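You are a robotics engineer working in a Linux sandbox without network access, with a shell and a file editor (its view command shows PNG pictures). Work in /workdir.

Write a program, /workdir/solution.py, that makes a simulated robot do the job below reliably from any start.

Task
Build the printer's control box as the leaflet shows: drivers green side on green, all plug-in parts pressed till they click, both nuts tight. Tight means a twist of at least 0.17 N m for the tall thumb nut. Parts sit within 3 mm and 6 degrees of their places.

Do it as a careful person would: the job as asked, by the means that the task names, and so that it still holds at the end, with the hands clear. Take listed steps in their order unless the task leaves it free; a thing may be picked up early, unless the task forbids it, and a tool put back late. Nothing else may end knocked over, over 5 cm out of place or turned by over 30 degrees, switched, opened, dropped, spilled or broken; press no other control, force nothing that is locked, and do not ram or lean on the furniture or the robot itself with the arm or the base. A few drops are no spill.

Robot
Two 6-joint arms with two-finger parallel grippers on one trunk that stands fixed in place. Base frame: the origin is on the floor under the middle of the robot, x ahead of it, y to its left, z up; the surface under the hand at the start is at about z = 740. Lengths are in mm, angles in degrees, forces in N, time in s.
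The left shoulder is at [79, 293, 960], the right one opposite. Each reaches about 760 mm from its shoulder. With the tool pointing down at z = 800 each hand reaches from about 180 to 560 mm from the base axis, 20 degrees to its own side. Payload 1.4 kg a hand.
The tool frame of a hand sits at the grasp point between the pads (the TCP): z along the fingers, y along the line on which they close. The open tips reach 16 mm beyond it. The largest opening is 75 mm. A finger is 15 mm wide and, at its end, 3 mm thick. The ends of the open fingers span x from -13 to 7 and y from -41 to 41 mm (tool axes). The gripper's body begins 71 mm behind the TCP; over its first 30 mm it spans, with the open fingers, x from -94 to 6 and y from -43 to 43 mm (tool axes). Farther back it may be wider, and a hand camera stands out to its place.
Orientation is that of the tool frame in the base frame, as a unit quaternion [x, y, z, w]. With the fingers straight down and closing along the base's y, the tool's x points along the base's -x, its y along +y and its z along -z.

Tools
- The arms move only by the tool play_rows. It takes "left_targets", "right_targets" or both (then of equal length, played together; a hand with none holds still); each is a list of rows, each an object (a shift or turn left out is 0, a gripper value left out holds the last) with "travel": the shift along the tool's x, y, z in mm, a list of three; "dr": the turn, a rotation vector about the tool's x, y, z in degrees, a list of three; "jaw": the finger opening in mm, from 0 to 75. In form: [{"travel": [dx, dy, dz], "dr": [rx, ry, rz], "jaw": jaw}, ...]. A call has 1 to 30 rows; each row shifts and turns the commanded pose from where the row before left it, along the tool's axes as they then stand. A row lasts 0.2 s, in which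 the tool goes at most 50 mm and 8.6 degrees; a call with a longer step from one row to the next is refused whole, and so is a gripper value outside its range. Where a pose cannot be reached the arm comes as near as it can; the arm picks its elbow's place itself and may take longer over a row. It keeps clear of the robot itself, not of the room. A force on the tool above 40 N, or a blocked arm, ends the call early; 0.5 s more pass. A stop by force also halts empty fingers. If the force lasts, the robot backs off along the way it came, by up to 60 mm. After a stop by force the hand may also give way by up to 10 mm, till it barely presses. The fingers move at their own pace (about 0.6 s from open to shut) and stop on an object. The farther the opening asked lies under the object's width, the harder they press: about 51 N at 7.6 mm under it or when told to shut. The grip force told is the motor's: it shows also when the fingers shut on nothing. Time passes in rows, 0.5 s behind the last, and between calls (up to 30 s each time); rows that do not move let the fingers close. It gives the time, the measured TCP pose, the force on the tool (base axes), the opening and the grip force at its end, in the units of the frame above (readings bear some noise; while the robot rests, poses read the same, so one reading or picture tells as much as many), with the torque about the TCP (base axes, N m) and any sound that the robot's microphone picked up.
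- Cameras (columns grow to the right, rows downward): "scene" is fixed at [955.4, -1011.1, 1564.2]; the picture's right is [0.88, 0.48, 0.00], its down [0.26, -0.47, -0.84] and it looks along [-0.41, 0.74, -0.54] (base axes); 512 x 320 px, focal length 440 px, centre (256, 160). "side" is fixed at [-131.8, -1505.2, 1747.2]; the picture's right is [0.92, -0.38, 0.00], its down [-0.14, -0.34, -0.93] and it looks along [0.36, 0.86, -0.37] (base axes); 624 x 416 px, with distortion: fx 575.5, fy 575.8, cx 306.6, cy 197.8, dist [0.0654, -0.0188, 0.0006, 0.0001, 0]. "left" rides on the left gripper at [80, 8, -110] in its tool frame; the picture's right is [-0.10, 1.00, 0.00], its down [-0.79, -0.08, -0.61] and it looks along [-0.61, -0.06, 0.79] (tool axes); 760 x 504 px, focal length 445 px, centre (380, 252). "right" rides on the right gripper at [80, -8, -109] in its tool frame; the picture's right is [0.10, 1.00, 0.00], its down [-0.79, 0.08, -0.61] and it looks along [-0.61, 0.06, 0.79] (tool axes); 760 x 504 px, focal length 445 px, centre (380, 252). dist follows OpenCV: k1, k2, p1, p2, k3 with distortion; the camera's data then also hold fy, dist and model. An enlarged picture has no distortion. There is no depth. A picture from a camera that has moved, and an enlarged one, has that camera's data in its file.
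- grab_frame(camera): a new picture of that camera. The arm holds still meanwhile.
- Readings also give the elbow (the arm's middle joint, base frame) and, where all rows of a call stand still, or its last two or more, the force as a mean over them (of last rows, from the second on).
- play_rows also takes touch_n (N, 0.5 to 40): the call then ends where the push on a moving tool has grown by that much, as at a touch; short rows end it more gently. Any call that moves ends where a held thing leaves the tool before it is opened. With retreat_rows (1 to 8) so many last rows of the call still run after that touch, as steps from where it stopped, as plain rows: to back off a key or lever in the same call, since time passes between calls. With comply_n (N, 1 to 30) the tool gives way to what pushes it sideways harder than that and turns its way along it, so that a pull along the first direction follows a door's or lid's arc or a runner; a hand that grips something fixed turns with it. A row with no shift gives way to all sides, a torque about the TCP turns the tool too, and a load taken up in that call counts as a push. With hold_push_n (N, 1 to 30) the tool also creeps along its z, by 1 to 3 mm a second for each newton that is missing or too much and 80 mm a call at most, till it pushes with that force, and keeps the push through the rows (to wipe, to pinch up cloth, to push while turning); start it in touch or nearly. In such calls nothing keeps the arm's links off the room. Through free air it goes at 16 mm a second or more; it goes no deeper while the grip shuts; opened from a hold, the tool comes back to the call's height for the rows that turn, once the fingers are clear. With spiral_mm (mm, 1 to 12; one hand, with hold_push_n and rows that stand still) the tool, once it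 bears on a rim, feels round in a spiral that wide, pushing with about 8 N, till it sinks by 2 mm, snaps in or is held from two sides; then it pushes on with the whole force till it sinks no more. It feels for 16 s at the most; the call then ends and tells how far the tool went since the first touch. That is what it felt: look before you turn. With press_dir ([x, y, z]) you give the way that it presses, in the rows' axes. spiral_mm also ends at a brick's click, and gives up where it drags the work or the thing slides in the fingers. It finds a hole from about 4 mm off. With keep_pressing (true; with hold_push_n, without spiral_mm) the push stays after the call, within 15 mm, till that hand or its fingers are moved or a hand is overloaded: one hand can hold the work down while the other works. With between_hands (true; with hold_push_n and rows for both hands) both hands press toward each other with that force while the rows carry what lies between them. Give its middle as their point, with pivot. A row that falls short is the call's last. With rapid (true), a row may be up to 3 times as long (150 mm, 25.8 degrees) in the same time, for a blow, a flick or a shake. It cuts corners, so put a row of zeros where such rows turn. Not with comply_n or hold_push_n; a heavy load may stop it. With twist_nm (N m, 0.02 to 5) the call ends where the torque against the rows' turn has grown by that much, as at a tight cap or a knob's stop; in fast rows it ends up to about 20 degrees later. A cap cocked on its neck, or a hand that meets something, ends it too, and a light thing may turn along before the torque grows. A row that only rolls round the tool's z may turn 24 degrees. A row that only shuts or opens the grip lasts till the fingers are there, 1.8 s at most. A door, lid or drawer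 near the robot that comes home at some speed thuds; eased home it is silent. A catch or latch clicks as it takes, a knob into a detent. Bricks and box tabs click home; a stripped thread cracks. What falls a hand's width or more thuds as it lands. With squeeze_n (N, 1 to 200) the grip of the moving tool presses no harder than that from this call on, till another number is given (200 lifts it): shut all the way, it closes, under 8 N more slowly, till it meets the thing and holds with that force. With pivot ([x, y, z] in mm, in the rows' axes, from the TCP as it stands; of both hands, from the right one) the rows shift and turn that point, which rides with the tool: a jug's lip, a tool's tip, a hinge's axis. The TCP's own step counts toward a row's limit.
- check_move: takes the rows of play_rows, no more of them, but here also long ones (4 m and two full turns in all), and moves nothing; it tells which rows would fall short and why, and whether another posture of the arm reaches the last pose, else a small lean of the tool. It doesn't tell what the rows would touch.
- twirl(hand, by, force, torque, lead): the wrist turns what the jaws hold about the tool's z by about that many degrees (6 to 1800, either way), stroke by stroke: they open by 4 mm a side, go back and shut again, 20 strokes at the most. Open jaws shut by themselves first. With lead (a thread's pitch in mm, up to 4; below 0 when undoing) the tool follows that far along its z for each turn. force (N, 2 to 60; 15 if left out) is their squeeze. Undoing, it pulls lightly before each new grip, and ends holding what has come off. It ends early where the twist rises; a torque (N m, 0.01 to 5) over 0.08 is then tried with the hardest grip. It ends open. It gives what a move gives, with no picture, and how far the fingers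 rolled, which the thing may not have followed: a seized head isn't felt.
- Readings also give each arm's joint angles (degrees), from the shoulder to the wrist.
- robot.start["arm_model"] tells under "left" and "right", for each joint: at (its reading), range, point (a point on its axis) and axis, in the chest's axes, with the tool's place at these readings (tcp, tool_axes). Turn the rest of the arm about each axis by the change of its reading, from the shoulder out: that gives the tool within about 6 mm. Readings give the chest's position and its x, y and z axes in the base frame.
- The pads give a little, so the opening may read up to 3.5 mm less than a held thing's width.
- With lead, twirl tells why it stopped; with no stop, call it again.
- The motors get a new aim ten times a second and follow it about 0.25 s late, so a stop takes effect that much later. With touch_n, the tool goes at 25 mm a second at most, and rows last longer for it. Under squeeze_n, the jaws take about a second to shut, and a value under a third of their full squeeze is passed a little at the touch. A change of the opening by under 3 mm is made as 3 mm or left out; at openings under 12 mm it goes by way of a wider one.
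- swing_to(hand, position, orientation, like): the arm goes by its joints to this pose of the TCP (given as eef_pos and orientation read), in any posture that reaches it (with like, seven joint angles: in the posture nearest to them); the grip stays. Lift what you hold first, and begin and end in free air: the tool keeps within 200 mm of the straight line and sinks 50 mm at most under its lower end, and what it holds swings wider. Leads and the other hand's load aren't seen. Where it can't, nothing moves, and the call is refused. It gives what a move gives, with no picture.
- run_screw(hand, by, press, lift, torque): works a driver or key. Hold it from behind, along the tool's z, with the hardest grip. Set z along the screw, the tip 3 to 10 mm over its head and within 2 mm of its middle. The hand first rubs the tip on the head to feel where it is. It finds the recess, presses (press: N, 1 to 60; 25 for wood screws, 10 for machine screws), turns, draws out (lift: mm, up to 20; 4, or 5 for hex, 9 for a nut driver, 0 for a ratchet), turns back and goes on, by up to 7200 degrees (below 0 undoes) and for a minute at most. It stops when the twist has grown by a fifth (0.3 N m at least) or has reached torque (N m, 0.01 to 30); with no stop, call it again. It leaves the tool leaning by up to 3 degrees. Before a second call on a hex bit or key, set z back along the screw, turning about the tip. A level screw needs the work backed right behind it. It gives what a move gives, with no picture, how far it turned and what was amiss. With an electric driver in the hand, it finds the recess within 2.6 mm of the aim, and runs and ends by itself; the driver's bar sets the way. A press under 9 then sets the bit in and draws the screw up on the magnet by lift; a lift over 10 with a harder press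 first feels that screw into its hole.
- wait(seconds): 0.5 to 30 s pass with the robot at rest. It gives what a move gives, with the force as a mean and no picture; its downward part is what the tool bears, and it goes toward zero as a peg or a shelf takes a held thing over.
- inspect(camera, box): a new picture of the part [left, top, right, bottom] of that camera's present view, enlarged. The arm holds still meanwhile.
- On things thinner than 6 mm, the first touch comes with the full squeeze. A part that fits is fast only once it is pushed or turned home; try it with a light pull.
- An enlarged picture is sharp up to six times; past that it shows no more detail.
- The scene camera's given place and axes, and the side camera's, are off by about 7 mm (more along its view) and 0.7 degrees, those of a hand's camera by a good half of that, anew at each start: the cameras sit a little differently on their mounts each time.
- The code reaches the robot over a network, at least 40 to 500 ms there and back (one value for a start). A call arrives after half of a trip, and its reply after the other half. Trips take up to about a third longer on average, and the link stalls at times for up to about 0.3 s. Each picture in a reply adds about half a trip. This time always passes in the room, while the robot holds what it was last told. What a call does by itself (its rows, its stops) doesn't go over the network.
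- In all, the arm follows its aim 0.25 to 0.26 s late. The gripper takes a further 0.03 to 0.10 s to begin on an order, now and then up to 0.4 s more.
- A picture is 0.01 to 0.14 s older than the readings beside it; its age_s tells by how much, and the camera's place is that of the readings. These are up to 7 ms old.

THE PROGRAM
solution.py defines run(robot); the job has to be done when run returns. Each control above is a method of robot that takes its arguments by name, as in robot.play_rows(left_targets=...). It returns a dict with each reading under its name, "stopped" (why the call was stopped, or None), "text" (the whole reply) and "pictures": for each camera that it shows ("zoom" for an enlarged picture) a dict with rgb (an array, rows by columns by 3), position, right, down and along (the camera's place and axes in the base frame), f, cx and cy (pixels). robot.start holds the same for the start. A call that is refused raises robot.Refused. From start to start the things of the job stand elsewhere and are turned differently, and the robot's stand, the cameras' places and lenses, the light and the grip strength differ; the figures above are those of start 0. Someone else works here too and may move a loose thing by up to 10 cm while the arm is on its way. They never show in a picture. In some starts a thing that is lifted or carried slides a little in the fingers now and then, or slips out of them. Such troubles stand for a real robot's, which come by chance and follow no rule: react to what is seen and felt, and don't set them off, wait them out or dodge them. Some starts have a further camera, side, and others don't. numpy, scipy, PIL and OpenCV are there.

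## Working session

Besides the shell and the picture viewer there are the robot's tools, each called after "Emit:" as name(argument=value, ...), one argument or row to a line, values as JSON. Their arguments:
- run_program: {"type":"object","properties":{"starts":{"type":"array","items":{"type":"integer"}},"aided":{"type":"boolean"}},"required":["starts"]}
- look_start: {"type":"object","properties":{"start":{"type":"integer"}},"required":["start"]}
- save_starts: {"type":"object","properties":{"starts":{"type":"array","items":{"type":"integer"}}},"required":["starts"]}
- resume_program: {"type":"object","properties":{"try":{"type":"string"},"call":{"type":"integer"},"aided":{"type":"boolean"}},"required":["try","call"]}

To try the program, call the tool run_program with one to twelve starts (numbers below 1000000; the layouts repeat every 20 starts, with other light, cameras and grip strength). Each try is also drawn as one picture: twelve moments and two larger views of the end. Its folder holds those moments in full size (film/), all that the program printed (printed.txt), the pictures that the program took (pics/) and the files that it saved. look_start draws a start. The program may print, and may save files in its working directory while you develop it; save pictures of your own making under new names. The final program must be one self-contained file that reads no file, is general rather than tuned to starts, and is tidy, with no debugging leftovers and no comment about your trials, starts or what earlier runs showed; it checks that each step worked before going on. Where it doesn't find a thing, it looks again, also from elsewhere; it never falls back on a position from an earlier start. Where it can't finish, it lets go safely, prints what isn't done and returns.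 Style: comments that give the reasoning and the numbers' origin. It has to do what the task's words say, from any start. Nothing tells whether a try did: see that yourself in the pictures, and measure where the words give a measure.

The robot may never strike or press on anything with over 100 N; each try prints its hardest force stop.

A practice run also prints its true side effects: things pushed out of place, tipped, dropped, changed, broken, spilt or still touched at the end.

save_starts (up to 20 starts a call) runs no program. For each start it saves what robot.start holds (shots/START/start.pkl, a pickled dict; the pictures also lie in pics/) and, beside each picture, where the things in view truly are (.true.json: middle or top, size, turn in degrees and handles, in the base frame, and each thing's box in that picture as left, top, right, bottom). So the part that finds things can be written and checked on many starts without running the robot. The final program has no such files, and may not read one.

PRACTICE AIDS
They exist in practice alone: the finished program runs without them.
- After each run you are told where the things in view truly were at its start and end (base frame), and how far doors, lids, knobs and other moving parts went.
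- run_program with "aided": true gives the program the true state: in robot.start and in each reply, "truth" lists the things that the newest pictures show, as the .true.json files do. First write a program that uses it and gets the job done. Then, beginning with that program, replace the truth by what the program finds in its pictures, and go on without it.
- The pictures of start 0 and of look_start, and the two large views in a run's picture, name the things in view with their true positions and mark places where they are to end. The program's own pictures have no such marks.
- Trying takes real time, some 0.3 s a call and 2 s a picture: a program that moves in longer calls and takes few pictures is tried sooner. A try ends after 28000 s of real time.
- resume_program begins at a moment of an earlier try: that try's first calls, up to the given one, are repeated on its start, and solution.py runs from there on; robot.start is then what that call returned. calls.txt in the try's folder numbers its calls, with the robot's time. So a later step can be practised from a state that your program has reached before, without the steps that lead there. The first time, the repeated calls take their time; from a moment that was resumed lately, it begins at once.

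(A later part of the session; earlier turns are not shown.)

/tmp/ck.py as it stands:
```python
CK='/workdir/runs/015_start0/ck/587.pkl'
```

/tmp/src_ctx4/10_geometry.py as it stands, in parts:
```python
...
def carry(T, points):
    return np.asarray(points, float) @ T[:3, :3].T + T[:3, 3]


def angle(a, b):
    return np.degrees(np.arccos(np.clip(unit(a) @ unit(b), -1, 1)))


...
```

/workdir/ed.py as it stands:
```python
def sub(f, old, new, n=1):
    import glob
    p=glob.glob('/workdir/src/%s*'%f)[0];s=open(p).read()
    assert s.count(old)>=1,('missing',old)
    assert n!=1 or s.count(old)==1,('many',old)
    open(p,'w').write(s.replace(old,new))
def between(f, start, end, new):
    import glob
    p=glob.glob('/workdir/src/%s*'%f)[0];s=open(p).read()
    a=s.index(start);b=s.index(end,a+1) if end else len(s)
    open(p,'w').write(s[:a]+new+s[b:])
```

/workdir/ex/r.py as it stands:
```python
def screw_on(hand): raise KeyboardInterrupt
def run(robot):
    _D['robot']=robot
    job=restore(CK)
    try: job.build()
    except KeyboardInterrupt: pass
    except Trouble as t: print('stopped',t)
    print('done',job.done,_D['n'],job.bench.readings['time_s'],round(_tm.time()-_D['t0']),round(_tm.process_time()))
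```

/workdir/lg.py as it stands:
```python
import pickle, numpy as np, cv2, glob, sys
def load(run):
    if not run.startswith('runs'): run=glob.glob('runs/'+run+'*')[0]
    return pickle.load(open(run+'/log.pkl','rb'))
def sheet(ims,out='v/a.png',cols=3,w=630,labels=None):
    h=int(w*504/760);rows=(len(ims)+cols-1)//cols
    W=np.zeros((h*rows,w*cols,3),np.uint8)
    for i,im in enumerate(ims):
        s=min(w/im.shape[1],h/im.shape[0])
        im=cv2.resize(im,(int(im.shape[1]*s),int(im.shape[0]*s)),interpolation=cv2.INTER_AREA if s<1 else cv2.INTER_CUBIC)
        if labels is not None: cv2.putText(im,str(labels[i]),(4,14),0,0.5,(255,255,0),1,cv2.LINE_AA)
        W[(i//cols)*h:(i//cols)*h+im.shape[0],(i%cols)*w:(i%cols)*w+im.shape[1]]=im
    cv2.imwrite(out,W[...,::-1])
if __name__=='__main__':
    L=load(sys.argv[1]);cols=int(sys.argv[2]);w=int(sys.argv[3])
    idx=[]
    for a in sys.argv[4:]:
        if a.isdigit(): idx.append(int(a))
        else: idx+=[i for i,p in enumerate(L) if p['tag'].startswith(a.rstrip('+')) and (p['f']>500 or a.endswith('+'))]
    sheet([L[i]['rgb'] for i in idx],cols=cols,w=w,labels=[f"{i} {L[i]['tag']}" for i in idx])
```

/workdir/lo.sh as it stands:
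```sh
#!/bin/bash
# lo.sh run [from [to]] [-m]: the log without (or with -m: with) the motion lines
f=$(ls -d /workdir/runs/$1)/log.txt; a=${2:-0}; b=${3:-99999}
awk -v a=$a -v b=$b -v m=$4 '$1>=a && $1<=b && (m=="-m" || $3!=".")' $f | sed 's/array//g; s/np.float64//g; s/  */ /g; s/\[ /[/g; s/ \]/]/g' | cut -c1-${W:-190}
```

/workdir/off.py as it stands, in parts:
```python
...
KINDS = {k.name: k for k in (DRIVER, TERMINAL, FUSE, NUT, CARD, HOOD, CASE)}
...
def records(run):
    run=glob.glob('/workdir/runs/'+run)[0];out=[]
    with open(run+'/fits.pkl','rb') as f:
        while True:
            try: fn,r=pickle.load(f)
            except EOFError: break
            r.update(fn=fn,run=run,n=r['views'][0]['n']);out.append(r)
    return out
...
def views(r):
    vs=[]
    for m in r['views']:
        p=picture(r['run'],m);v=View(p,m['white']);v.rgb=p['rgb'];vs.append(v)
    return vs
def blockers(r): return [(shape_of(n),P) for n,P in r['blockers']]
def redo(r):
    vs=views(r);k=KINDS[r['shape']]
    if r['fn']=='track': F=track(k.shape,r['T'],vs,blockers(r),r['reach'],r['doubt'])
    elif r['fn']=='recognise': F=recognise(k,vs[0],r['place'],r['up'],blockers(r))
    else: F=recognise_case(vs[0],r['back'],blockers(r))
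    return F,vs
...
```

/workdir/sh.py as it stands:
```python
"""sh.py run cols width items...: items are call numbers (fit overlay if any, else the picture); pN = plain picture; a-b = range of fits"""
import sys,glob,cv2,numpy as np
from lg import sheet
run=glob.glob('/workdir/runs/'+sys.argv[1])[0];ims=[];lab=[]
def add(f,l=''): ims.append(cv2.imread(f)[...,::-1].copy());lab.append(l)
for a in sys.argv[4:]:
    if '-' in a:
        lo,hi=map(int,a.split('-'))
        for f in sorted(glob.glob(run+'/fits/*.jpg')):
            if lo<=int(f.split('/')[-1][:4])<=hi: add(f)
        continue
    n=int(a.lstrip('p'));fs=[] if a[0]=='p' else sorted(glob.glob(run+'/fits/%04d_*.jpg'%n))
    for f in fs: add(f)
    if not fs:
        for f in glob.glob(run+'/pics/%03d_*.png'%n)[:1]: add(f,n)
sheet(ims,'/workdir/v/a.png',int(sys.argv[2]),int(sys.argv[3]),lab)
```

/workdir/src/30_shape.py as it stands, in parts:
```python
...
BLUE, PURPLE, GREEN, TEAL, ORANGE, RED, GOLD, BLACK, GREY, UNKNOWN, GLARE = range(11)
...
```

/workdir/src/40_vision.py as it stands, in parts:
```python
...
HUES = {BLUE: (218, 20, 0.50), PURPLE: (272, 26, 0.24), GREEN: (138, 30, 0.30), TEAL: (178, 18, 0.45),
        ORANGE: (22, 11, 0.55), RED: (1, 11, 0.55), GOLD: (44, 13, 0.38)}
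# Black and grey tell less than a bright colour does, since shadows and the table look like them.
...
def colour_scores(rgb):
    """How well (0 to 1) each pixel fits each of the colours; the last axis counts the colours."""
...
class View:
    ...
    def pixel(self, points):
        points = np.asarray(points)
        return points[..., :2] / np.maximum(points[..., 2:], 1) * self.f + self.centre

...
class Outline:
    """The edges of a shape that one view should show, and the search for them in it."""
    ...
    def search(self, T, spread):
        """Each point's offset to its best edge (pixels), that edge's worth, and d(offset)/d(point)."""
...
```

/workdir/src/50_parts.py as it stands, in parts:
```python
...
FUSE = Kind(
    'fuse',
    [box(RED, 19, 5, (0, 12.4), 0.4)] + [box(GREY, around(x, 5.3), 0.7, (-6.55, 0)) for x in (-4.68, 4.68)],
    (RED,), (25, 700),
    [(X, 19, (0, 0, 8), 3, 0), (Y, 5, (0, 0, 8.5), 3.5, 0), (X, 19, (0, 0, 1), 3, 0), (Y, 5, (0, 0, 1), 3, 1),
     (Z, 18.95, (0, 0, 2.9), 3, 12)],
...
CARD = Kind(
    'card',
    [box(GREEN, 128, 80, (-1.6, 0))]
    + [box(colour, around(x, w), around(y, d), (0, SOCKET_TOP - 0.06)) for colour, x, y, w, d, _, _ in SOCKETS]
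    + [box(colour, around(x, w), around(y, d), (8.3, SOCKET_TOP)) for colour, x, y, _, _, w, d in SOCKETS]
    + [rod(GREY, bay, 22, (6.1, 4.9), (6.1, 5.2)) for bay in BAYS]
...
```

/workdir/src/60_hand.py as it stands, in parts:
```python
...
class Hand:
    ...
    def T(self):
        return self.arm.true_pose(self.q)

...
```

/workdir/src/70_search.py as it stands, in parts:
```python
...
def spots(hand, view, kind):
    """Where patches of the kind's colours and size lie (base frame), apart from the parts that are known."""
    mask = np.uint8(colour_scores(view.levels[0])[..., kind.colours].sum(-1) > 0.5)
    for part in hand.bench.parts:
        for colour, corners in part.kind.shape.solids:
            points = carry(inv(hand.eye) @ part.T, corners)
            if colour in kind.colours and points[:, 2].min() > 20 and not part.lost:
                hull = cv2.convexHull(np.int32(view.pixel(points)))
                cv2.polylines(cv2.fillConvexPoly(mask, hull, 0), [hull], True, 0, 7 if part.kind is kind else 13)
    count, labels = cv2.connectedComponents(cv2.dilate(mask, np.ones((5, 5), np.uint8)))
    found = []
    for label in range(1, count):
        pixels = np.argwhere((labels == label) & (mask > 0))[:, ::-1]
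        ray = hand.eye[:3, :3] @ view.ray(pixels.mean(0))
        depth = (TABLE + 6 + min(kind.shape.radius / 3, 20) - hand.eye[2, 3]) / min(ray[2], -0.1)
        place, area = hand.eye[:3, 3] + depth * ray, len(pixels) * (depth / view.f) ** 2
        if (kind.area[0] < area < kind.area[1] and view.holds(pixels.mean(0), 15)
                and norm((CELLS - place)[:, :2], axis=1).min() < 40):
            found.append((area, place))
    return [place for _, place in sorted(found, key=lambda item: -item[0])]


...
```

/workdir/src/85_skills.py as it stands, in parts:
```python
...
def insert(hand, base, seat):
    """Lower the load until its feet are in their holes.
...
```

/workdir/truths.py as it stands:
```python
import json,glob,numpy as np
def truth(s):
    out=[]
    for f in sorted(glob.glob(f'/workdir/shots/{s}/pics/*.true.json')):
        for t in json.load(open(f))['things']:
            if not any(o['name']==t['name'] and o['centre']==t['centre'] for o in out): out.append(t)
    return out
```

View /workdir/v/a.png

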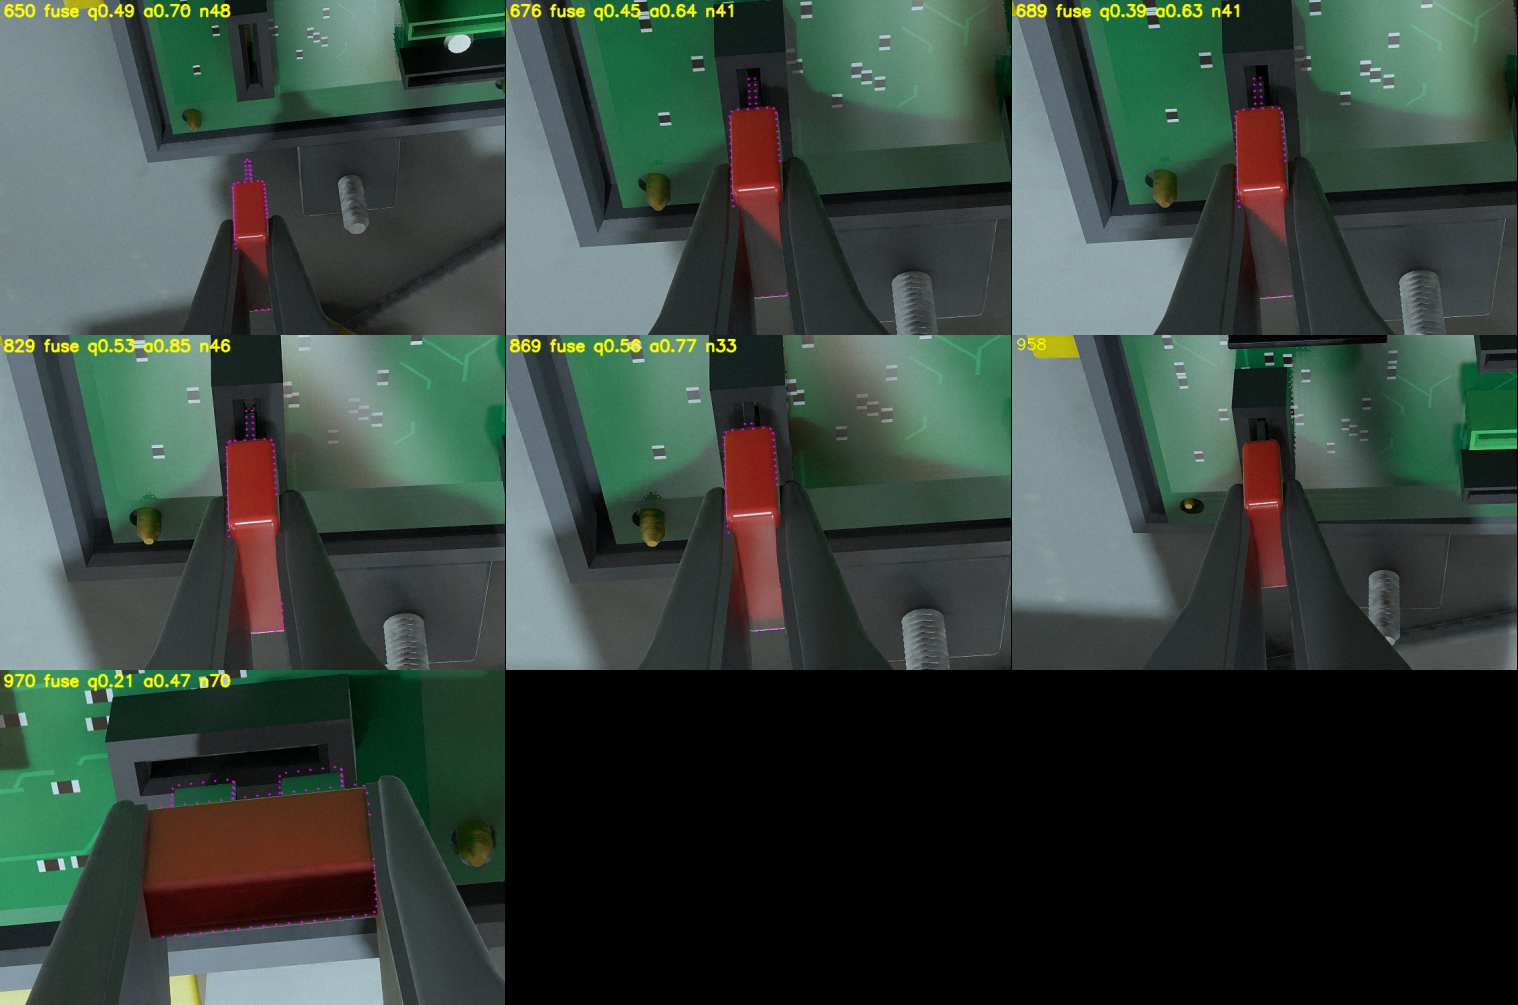

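```bash
cd /workdir && export OMP_NUM_THREADS=1 && cat > /tmp/a.py <<'EOF'
import sys; sys.path.insert(0,'/workdir')
from off import *
for run,ns in (('016_start0',(624,647,650,653,661,676,689,829,869,959,962,965)),('015_start0',(218,220,248,296,314,365,421,454,505,525,566,579,714,795,126,174))):
  for r in records(run):
    if r['n'] in ns and r['fn']=='track':
        H=inv(r['blockers'][0][1])@r['out'];k=KINDS[r['shape']];i=np.abs(H[1,:3]).argmax();a=H[:3,i]*np.sign(H[1,i])
        print(run,r['n'],r['shape'],'axis',i,'skew x/z deg',np.degrees(a[[0,2]]),'y off %.2f'%carry(H,[0,-12*(k is CARD),8])[1],'pitch %.1f'%np.degrees(np.arctan2(H[0,2],-H[2,2])),'q%.2f'%r['q'])
EOF
python /tmp/a.py; python - <<'EOF'
import pickle,glob,json
for f in sorted(glob.glob('/workdir/runs/016_start0/*'))[:20]: print(f)
EOF
```

```text
016_start0 624 fuse axis 0 skew x/z deg [-2.38 -0.68] y off 0.43 pitch 101.7 q0.64
016_start0 647 fuse axis 1 skew x/z deg [-0.43 -0.03] y off -0.16 pitch -18.5 q0.60
016_start0 650 fuse axis 1 skew x/z deg [-0.92  1.  ] y off -0.38 pitch -18.7 q0.49
016_start0 653 fuse axis 1 skew x/z deg [-1.03  0.58] y off -0.46 pitch -18.7 q0.44
016_start0 661 fuse axis 1 skew x/z deg [-1.48  0.54] y off -0.52 pitch -18.9 q0.45
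016_start0 676 fuse axis 1 skew x/z deg [-1.46  0.56] y off -0.54 pitch -18.9 q0.45
016_start0 689 fuse axis 1 skew x/z deg [-1.36  0.73] y off -0.50 pitch -19.2 q0.39
016_start0 829 fuse axis 1 skew x/z deg [-2.34  0.36] y off -0.65 pitch -17.6 q0.53
016_start0 869 fuse axis 1 skew x/z deg [-1.23  0.94] y off -0.47 pitch -18.7 q0.56
016_start0 959 fuse axis 0 skew x/z deg [ 2.21 -1.42] y off -0.85 pitch 1.9 q0.65
016_start0 962 card axis 0 skew x/z deg [ 4.9 -1.5] y off -33.47 pitch 1.2 q0.44
016_start0 965 fuse axis 0 skew x/z deg [ 16.11 -21.2 ] y off 0.05 pitch 13.7 q0.18
015_start0 174 card axis 0 skew x/z deg [-0.21  0.32] y off 0.04 pitch 15.1 q0.45
015_start0 218 motor driver axis 0 skew x/z deg [0.06 0.19] y off -0.26 pitch -0.4 q0.52
015_start0 220 motor driver axis 0 skew x/z deg [0.16 0.12] y off -0.25 pitch -0.6 q0.59
015_start0 248 motor driver axis 0 skew x/z deg [0.3  0.18] y off -0.24 pitch -0.7 q0.58
015_start0 296 motor driver axis 0 skew x/z deg [-0.1   0.42] y off -0.27 pitch 0.3 q0.52
015_start0 314 motor driver axis 0 skew x/z deg [0.31 0.11] y off -0.25 pitch -0.1 q0.57
015_start0 365 motor driver axis 1 skew x/z deg [0.17 0.17] y off -0.16 pitch -0.3 q0.52
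015_start0 421 motor driver axis 1 skew x/z deg [ 0.02 -0.25] y off 0.01 pitch -15.2 q0.63
015_start0 454 motor driver axis 1 skew x/z deg [0.08 0.16] y off -0.05 pitch -14.6 q0.50
015_start0 505 motor driver axis 0 skew x/z deg [-0.1   0.21] y off -0.26 pitch -0.3 q0.54
015_start0 525 motor driver axis 0 skew x/z deg [0.24 0.16] y off -0.24 pitch -0.5 q0.60
015_start0 566 terminal block axis 0 skew x/z deg [ 0.22 -0.25] y off 0.12 pitch 0.3 q0.62
015_start0 579 terminal block axis 0 skew x/z deg [-0.2   0.42] y off 0.07 pitch -0.2 q0.50
015_start0 714 fuse axis 1 skew x/z deg [-0.88  0.23] y off -0.22 pitch -18.8 q0.56
015_start0 795 fuse axis 1 skew x/z deg [-1.72 -0.34] y off -0.53 pitch -19.1 q0.40
/workdir/runs/016_start0/calls.txt
/workdir/runs/016_start0/ck
/workdir/runs/016_start0/film
/workdir/runs/016_start0/film.png
/workdir/runs/016_start0/fits
/workdir/runs/016_start0/fits.pkl
/workdir/runs/016_start0/log.txt
/workdir/runs/016_start0/pics
/workdir/runs/016_start0/printed.txt
/workdir/runs/016_start0/solution.py
```

```bash
cd /workdir && export OMP_NUM_THREADS=1 && cat > /tmp/a.py <<'EOF'
import sys; sys.path.insert(0,'/workdir')
from off import *
from truths import truth
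print({t['name']:t['size'] for t in truth(0)})
ims=[]
for run,ns in (('016_start0',(637,647,676,624,959)),('015_start0',(630,))):
  for r in records(run):
    if r['n'] in ns and r['fn']=='track':
        v=views(r)[0];T=r['out'];u=v.pixel(carry(T,[0,0,4]));s=17*T[2,3]/v.f
        M=np.array([[s,0,250-u[0]*s],[0,s,250-u[1]*s]]);im=cv2.warpAffine(v.rgb,M+[[0,0,.5*s-.5],[0,0,.5*s-.5]],(500,500),flags=cv2.INTER_CUBIC)
        o=Outline(FUSE.shape,T,v,blockers(r),3000)
        for p in v.pixel(carry(T,o.points)): cv2.circle(im,tuple(np.int32(((p-u)*s+249.5)*16)),24,(0,255,255),-1,cv2.LINE_AA,4)
        ims.append(im)
cv2.imwrite('/workdir/v/a.png',np.vstack([np.hstack(ims[:3]),np.hstack((ims[3:]+ims)[:3])])[...,::-1])
EOF
python /tmp/a.py
```

```text
{'controller case': [196.0, 105.0, 29.0], 'controller card': [128.0, 80.0, 18.0], 'fan hood': [194.0, 96.0, 45.0], 'motor driver': [16.0, 20.0, 23.0], 'flat fuse': [19.0, 5.0, 19.0], 'terminal block': [22.0, 11.0, 22.0], 'tall thumb nut': [24.0, 24.0, 42.0], 'fan hood board': [300.0, 190.0, 6.0], 'circuit parts board': [300.0, 190.0, 15.0]}
```

View /workdir/v/a.png

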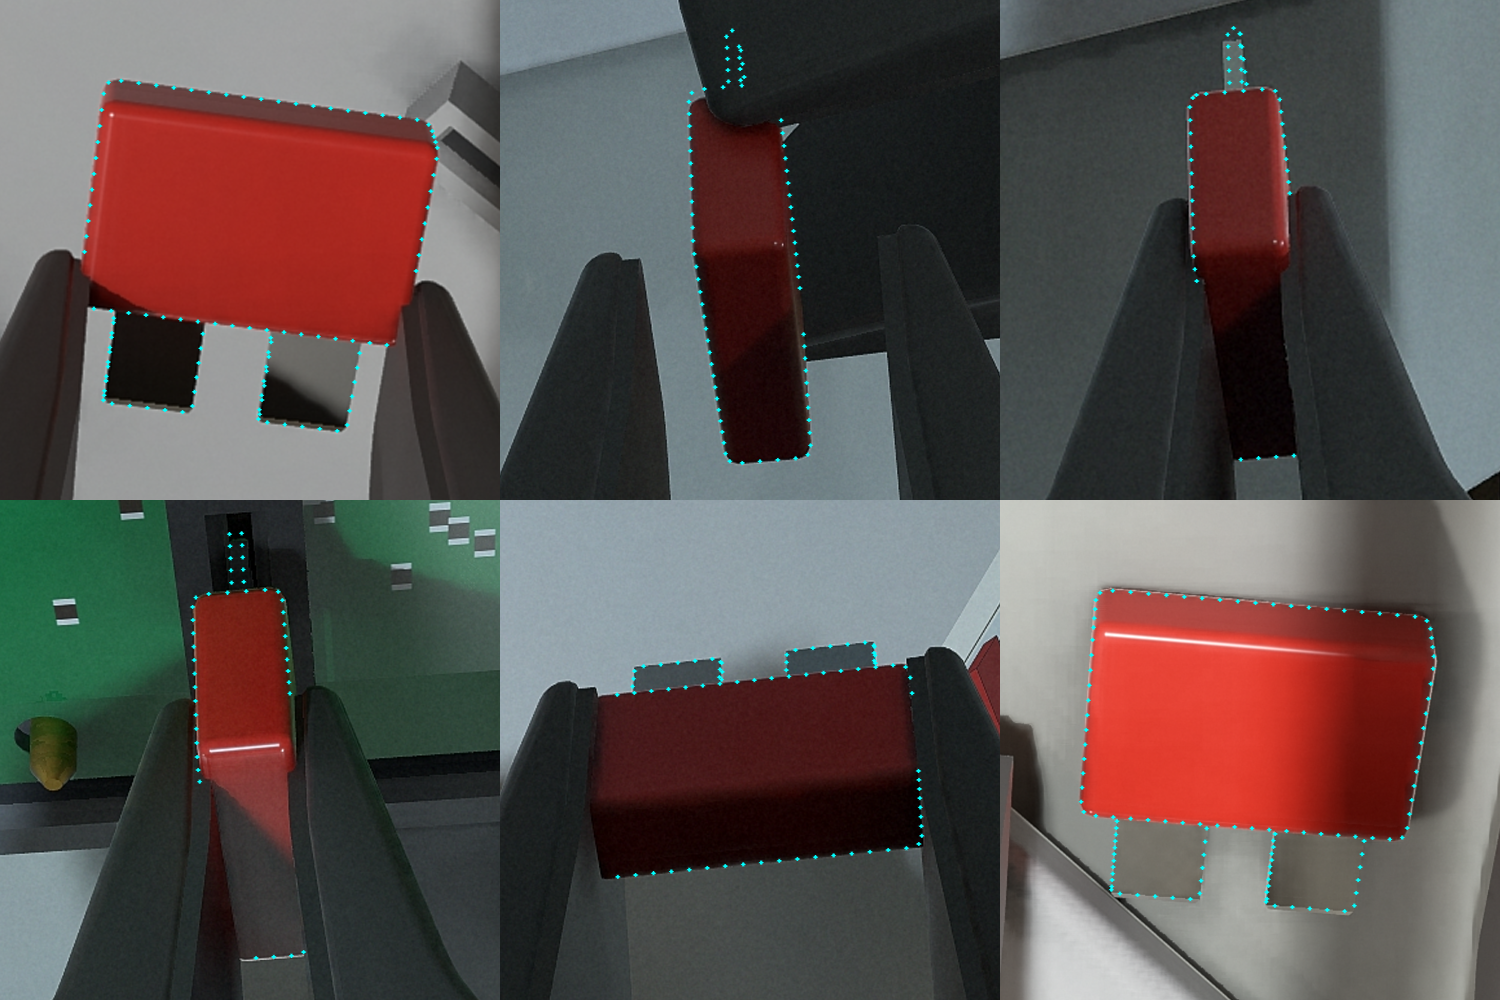

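```bash
cd /workdir && export OMP_NUM_THREADS=1 && ./lo.sh 016_start0 984 1020 | grep 'measure\|identify' | cut -c1-160;  python sh.py 016_start0 4 380 984-1019
```

```text
 984 1545 identify l fuse OK [378.3 248.4 750.4] q0.59 a0.95 n109 low -6 vs truth [2.2 2.6 -10.] yaw 89/90 tilt 65/90
 990 1558 measure r fuse OK q0.66 a0.78 n70 moved(tool) [-14.4 1.3 -2.] [-6.5 -14.9 -2.4] vs truth [9.7 3.9 2.4] yaw 95/90 tilt 80/90 
 997 1573 measure l fuse OK q0.68 a0.99 n123 moved(tool) [8.7 1. 10.3] [-6.7 -18.8 3.1] vs truth [-0.7 4.3 -6.2] yaw 92/90 tilt 99/90 
1001 1578 measure l fuse OK q0.66 a0.98 n110 moved(tool) [0.1 0.5 0.2] [4. 33.2 2.3] vs truth [-0.8 4.8 -6.4] yaw 91/90 tilt 66/90 
1007 1589 measure l fuse OK q0.62 a0.89 n110 moved(tool) [-2.9 3.6 0.8] [-23.7 -2.4 -2.5] vs truth [2.1 1.9 -4.3] yaw 90/90 tilt 89/90 
1012 1600 measure l fuse OK q0.62 a0.98 n104 moved(tool) [1. 0.8 2.6] [0.3 22.4 0.5] vs truth [1.1 2.7 -6.9] yaw 90/90 tilt 67/90 
1018 1611 measure l fuse OK q0.66 a0.88 n106 moved(tool) [0.9 2.7 -0.6] [-22.2 0.6 0.2] vs truth [2.3 3.6 -4.5] yaw 90/90 tilt 89/90 
```

View /workdir/v/a.png

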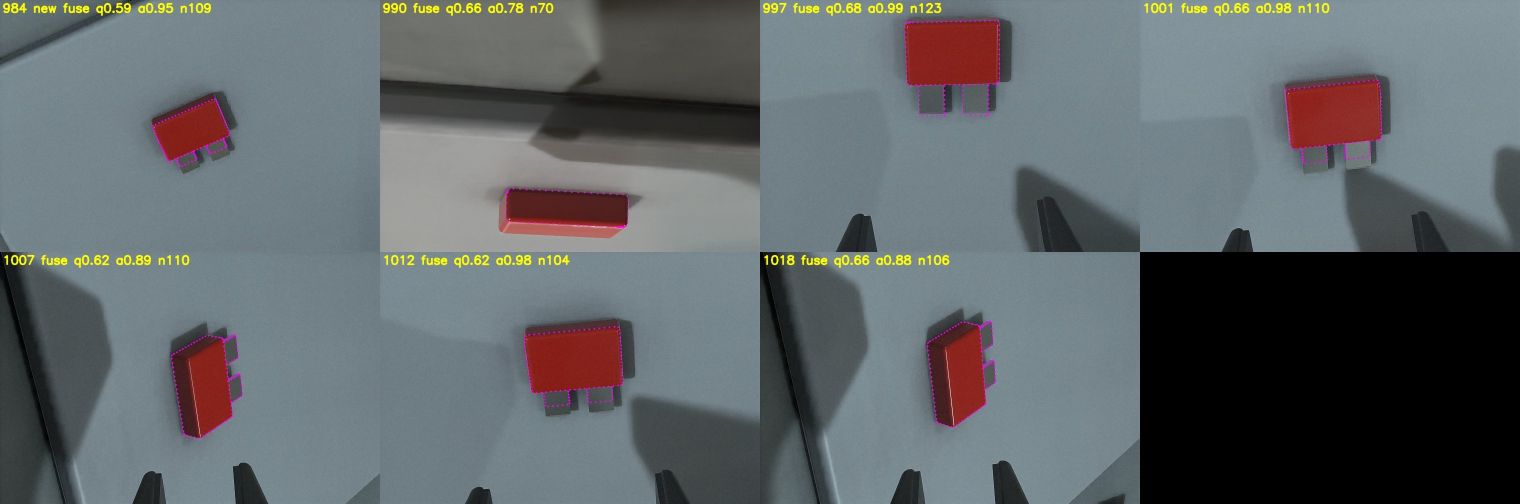

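```bash
cd /workdir && export OMP_NUM_THREADS=1 && python - <<'EOF'
from ed import *
sub('40','RED: (1, 11, 0.55)','RED: (5, 19, 0.3)')
sub('70','''    mask = np.uint8(colour_scores(view.levels[0])[..., kind.colours].sum(-1) > 0.5)
''','''    scores = colour_scores(view.levels[0])
    # Red is taken widely, since the glossy fuse mirrors the green card; so it takes in the terminal's orange.
    mask = np.uint8(scores[..., kind.colours].sum(-1) - scores[..., ORANGE] * (kind is FUSE) > 0.5)
''')
EOF
cat > ev.py <<'EOF'
"""ev.py kind runs...: redo the wide fits of a kind and compare tilts with the truth in the log"""
import sys,re; sys.path.insert(0,'/workdir')
from off import *
kind=sys.argv[1];bad=0;n=0;qs=[]
for run in sys.argv[2:]:
  for d in sorted(glob.glob('runs/'+run)):
    run=d.split('/')[1];log={}
    for l in open(d+'/log.txt'):
        m=re.search(r'^ *(\d+) .*(measure|identify) . %s .*vs truth \[(.*?)\] yaw (\S+)/(\S+) tilt (\d+)/(\d+)'%kind,l)
        if m and norm(np.float64(m[3].split()))<25: log[int(m[1])]=(int(m[6]),int(m[7]))
    for r in records(run):
        if r['shape']==kind and r['n'] in log and (r['fn']=='recognise' or r['doubt'][1]>=8):
            F,vs=redo(r);e=r['views'][0]['eye'];a,t=log[r['n']];new=a+angle((e@F.T)[:3,2],Z)-angle((e@r['out'])[:3,2],Z);n+=1;qs.append((F.quality,F.agreement))
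            if max(abs(new-t),abs(a-t))>7: print(run,r['n'],r['fn'],'true %d old %d new %.0f'%(t,a,new),'q %.2f>%.2f a %.2f>%.2f'%(r['q'],F.quality,r['a'],F.agreement),'<<<' if abs(new-t)>7 else '')
            bad+=abs(new-t)>7
print(bad,'bad of',n,np.percentile(qs,[5,50],axis=0))
EOF
python ev.py fuse '01[0456]*'
```

```text
010_start0 71 recognise true 114 old 52 new 115 q 0.68>0.67 a 0.93>0.94 
010_start13 99 recognise true 90 old 88 new 26 q 0.72>0.54 a 0.96>0.94 <<<
014_start0 64 recognise true 114 old 91 new 110 q 0.59>0.57 a 0.96>0.96 
015_start0 591 track true 114 old 91 new 107 q 0.53>0.62 a 0.95>0.99 
015_start0 609 recognise true 104 old 147 new 107 q 0.55>0.64 a 0.94>0.97 
015_start0 613 track true 104 old 145 new 150 q 0.09>0.20 a 0.62>0.85 <<<
015_start0 615 track true 104 old 147 new 142 q 0.07>0.21 a 0.31>0.82 <<<
015_start0 642 recognise true 90 old 130 new 88 q 0.53>0.60 a 0.97>0.97 
015_start0 646 track true 90 old 115 new 85 q 0.54>0.65 a 0.94>0.99 
015_start0 652 recognise true 90 old 108 new 89 q 0.50>0.68 a 0.92>0.98 
015_start0 657 track true 90 old 104 new 91 q 0.54>0.67 a 0.94>0.99 
015_start0 863 track true 5 old 0 new 35 q 0.57>0.75 a 0.59>0.65 <<<
016_start0 647 track true 72 old 73 new 64 q 0.60>0.72 a 0.76>0.93 <<<
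016_start0 896 recognise true 7 old 5 new -50 q 0.64>0.71 a 0.91>0.99 <<<
016_start0 898 track true 5 old 32 new 3 q 0.44>0.64 a 0.86>1.00 
016_start0 901 track true 5 old 21 new 8 q 0.58>0.60 a 0.85>0.91 
016_start0 903 track true 76 old 87 new 75 q 0.57>0.59 a 0.86>0.95 
016_start0 925 track true 61 old 80 new 57 q 0.39>0.53 a 0.89>0.90 
016_start0 936 track true 61 old 80 new 61 q 0.50>0.56 a 0.89>0.98 
016_start0 941 track true 70 old 81 new 68 q 0.59>0.53 a 0.96>0.95 
016_start0 965 track true 4 old 29 new 2 q 0.18>0.40 a 0.67>0.95 
016_start0 965 recognise true 4 old 29 new 29 q 0.19>0.49 a 0.78>0.97 <<<
016_start0 974 track true 3 old 25 new 26 q 0.33>0.36 a 0.89>0.90 <<<
016_start0 984 recognise true 90 old 65 new 88 q 0.59>0.72 a 0.95>0.98 
016_start0 990 track true 90 old 80 new 89 q 0.66>0.67 a 0.78>0.97 
016_start0 997 track true 90 old 99 new 84 q 0.68>0.59 a 0.99>0.97 
016_start0 1001 track true 90 old 66 new 87 q 0.66>0.67 a 0.98>0.98 
016_start0 1012 track true 90 old 67 new 87 q 0.62>0.71 a 0.98>0.99 
016_start0 1023 track true 90 old 67 new 87 q 0.62>0.71 a 0.98>0.98 
8 bad of 52 [[0.36 0.88]
 [0.65 0.98]]
```

```bash
cd /workdir && ls -la && wc -l src/*.py devtail.py && cat mk.sh rs.sh lo.sh && ls ex tries 2>/dev/null
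```

```text
total 236
drwxr-xr-x  9 agent agent   4096 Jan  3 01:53 .
drwxr-xr-x 22 root  root    4096 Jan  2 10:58 ..
-rw-r--r--  1 agent agent  19356 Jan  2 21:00 all.txt
-rw-r--r--  1 agent agent   1917 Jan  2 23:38 dev.py
-rw-r--r--  1 agent agent   8023 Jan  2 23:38 devtail.py
-rw-r--r--  1 agent agent    439 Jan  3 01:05 ed.py
-rw-r--r--  1 agent agent   1101 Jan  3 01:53 ev.py
drwxr-xr-x  2 agent agent   4096 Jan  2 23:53 ex
-rw-r--r--  1 agent agent   1217 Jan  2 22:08 fake.py
-rw-r--r--  1 agent agent    843 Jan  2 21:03 kin_test.py
-rw-r--r--  1 agent agent   1128 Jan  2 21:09 lg.py
-rwxr-xr-x  1 agent agent    317 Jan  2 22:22 lo.sh
-rw-r--r--  1 agent agent    686 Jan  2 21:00 lst.py
-rwxr-xr-x  1 agent agent    328 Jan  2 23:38 mk.sh
-rw-r--r--  1 agent agent   8974 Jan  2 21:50 models_dev.py
-rw-r--r--  1 agent agent    621 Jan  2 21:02 mont.py
-rw-r--r--  1 agent agent   1928 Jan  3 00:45 off.py
drwxr-xr-x  2 agent agent   4096 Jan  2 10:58 pics
-rw-r--r--  1 agent agent    992 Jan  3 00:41 rect.py
-rwxr-xr-x  1 agent agent    194 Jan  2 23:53 rs.sh
drwxr-xr-x 26 agent agent   4096 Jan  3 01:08 runs
-rw-r--r--  1 agent agent    800 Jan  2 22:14 sh.py
drwxr-xr-x 22 agent agent   4096 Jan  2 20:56 shots
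-rw-r--r--  1 agent agent 100020 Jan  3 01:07 solution.py
drwxr-xr-x  2 agent agent   4096 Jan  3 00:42 src
drwxr-xr-x  3 agent agent   4096 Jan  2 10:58 start0
-rw-r--r--  1 agent agent    290 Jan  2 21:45 truths.py
drwxr-xr-x  2 agent agent   4096 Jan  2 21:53 v
   74 src/10_geometry.py
   97 src/20_arm.py
  103 src/30_shape.py
  332 src/40_vision.py
  199 src/50_parts.py
  262 src/60_hand.py
  182 src/70_search.py
  170 src/80_plan.py
  216 src/85_skills.py
  203 src/90_job.py
  114 devtail.py
 1952 total
#!/bin/bash
# mk.sh [experiment]: builds solution.py from src (+ harness + experiment)
cd /workdir
if [ -z "$1" ]; then cat src/*.py | grep -v '#D$' > solution.py; else cat src/*.py devtail.py "$@" > solution.py; fi
python -m pyflakes solution.py 2>/dev/null | head; python -c "import ast;ast.parse(open('solution.py').read())"
#!/bin/bash
# rs.sh try call [experiment]: builds a solution that resumes from that checkpoint
cd /workdir; echo "CK='/workdir/runs/$1/ck/$2.pkl'" > /tmp/ck.py; ./mk.sh /tmp/ck.py ${3:-ex/r.py}
#!/bin/bash
# lo.sh run [from [to]] [-m]: the log without (or with -m: with) the motion lines
f=$(ls -d /workdir/runs/$1)/log.txt; a=${2:-0}; b=${3:-99999}
awk -v a=$a -v b=$b -v m=$4 '$1>=a && $1<=b && (m=="-m" || $3!=".")' $f | sed 's/array//g; s/np.float64//g; s/  */ /g; s/\[ /[/g; s/ \]/]/g' | cut -c1-${W:-190}
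ex:
base.py
i1.py
i2.py
j1.py
r.py
s1.py
s2.py
t1.py
t2.py
t3.py
t4.py
t5.py
```

```bash
cd /workdir && cat src/10_geometry.py src/20_arm.py
```

```text
import functools
import itertools

import cv2
import numpy as np
from numpy.linalg import inv, norm
from scipy.optimize import least_squares
from scipy.spatial import ConvexHull
from scipy.spatial.transform import Rotation


# ---------------------------------------------------------------------------
# Poses: 4 x 4 matrices, millimetres and degrees
# ---------------------------------------------------------------------------

X, Y, Z = np.eye(3)


def unit(v):
    return np.asarray(v, float) / max(norm(v), 1e-9)


def turn(vector):
    """Rotation matrix of a rotation vector."""
    return cv2.Rodrigues(np.radians(np.asarray(vector, float)))[0]


def turn_of(R):
    """Rotation vector of a rotation matrix or pose."""
    return Rotation.from_matrix(R[:3, :3]).as_rotvec(degrees=True)


def pose(R=None, at=(0, 0, 0)):
    T = np.eye(4)
    if R is not None:
        T[:3, :3] = R[:3, :3]
    T[:3, 3] = at
    return T


def shift(at):
    return pose(None, at)


def spin(vector):
    return pose(turn(vector))


def carry(T, points):
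    return np.asarray(points, float) @ T[:3, :3].T + T[:3, 3]


def angle(a, b):
    return np.degrees(np.arccos(np.clip(unit(a) @ unit(b), -1, 1)))


def align(a, b):
    """The smallest rotation that takes direction a to direction b."""
    return turn(unit(np.cross(a, b)) * angle(a, b))


def heading(v):
    return np.degrees(np.arctan2(v[1], v[0]))


def blend(A, B, share):
    """The pose that lies this share of the way from A to B."""
    return pose(A[:3, :3] @ turn(share * turn_of(inv(A) @ B)),
                A[:3, 3] + share * (B[:3, 3] - A[:3, 3]))


def gap(A, B):
    """Distance and angle between two poses."""
    return norm(A[:3, 3] - B[:3, 3]), norm(turn_of(inv(A) @ B))


# ---------------------------------------------------------------------------
# Kinematics
# ---------------------------------------------------------------------------

TABLE = 740
DOWN = np.diag([-1.0, 1.0, -1.0])


class Arm:
    """One arm, with the lengths and ranges of robot.start["arm_model"]; side is 1 (left) or -1.

    The readings miss the true pose by some degrees. That is taken as an offset in each joint
    and a shift of the arm's foot, which calibrate() finds from pictures.
    """

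    SHOULDER, UPPER, FORE, KINK, WRIST = 20, 264, 245, 60, 74
    TOOL = np.array([44, 0, 166.3])
    # The elbow stays 10 degrees short of straight and the fifth joint 10 short of its ends,
    # since the tool is hard to steer there.
    LOW = np.array([-148, -88, 24, -88, 12, -118])
    HIGH = np.array([173, 118, 175, 88, 168, 118])

    def __init__(self, side):
        self.side, self.foot = side, np.array([60, 300 * side, 960.0])
        self.offsets, self.foot_shift = np.zeros(6), np.zeros(3)

    def forward(self, q):
        """The pose that is read at these joint angles."""
        R, at = np.eye(3), self.foot
        for vector, link in ((-self.side * q[0] * Z, self.SHOULDER * X), (q[1] * Y, self.UPPER * Z),
                             ((q[2] - 90) * Y, self.FORE * X + self.KINK * Z), (q[3] * Y, self.WRIST * X)):
            R = R @ turn(vector)
            at = at + R @ link
        R = R @ turn(self.side * (q[4] - 90) * Z) @ turn(-self.side * q[5] * X) @ turn(90 * Y)
        return pose(R, at + R @ self.TOOL)

    def inverse(self, T):
        """Joint angles for a read pose, or a stack of them; beyond reach the elbow comes out straight."""
        wrist = T[..., :3, 3] - T[..., :3, :3] @ self.TOOL - self.foot
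        swing = np.arctan2(wrist[..., 1], wrist[..., 0])
        out = np.stack([np.cos(swing), np.sin(swing), 0 * swing], -1)
        y, z = (((v * out).sum(-1), (v * np.cross(Z, out)).sum(-1), v[..., 2])
                for v in (T[..., :3, 1], T[..., :3, 2]))
        yaw = np.arcsin(np.clip(z[1], -1, 1))
        pitch = (np.arctan2(-z[2], z[0]) + np.pi / 2) % (2 * np.pi) - np.pi / 2
        cos, sin = np.cos(pitch), np.sin(pitch)
        roll = np.arctan2(sin * y[0] + cos * y[2], np.cos(yaw) * y[1] - np.sin(yaw) * (cos * y[0] - sin * y[2]))
        far = (wrist * out).sum(-1) - self.SHOULDER - self.WRIST * cos
        high = wrist[..., 2] + self.WRIST * sin
        a, b, c = self.UPPER, np.hypot(self.FORE, self.KINK), np.hypot(far, high)
        lean = np.arctan2(far, high) - np.arccos(np.clip((a * a + c * c - b * b) / (2 * a * c), -1, 1))
        bend = np.arccos(np.clip((c * c - a * a - b * b) / (2 * a * b), -1, 1)) + np.arctan2(self.KINK, self.FORE)
        return np.degrees(np.stack([-self.side * swing, lean, bend, pitch - lean - bend + np.pi / 2,
                                    np.pi / 2 + self.side * yaw, -self.side * roll], -1))

    def true_pose(self, q):
        return shift(self.foot_shift) @ self.forward(q + self.offsets)

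    def joints(self, T):
        """The joint readings at which the tool truly has pose T."""
        return self.inverse(shift(-self.foot_shift) @ T) - self.offsets

    def nearest(self, T):
        return np.clip(self.joints(T), self.LOW - [0, 0, 6, 0, 6, 0], self.HIGH + [0, 0, 0, 0, 6, 0])

    def room(self, T):
        """How many degrees the tightest joint has left at this true pose; below 0 it is out of reach."""
        q = self.joints(T)
        return np.minimum(q - self.LOW, self.HIGH - q).min(-1)


def calibrate(sightings):
    """Fit both arms' errors to sightings (arm, joints, pose in the tool's frame) of one resting thing.

    Returns how far (mm) each sighting then lies from the others.
    """
    arms = list(dict.fromkeys(arm for arm, _, _ in sightings))
    arm, q, seen = sightings[0]
    start = arm.true_pose(q) @ seen

    def misses(x):
        thing, rows, doubts = start @ shift(x[:3]) @ spin(x[3:6]), [], []
        for arm, values in zip(arms, x[6:].reshape(-1, 9)):
            arm.offsets, arm.foot_shift = values[:6], values[6:]
            # The light wrist joints err most, and with the tool down the TCP is read within some mm.
            plain = pose(DOWN, arm.foot + [350, -100 * arm.side, -160])
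            doubts += [arm.offsets / [1, 1, 1, 4, 4, 4], (arm.true_pose(arm.inverse(plain)) - plain)[:3, 3] / 4]
        for arm, q, seen in sightings:
            off = inv(thing) @ arm.true_pose(q) @ seen
            rows.append(np.r_[off[:3, 3] / 1.2, turn_of(off) / 0.4])
        return np.concatenate(rows + doubts)

    x = least_squares(misses, np.zeros(6 + 9 * len(arms))).x
    x = least_squares(misses, x, loss='cauchy', f_scale=2).x
    return 1.2 * norm(misses(x)[:6 * len(sightings)].reshape(-1, 6)[:, :3], axis=1)
```

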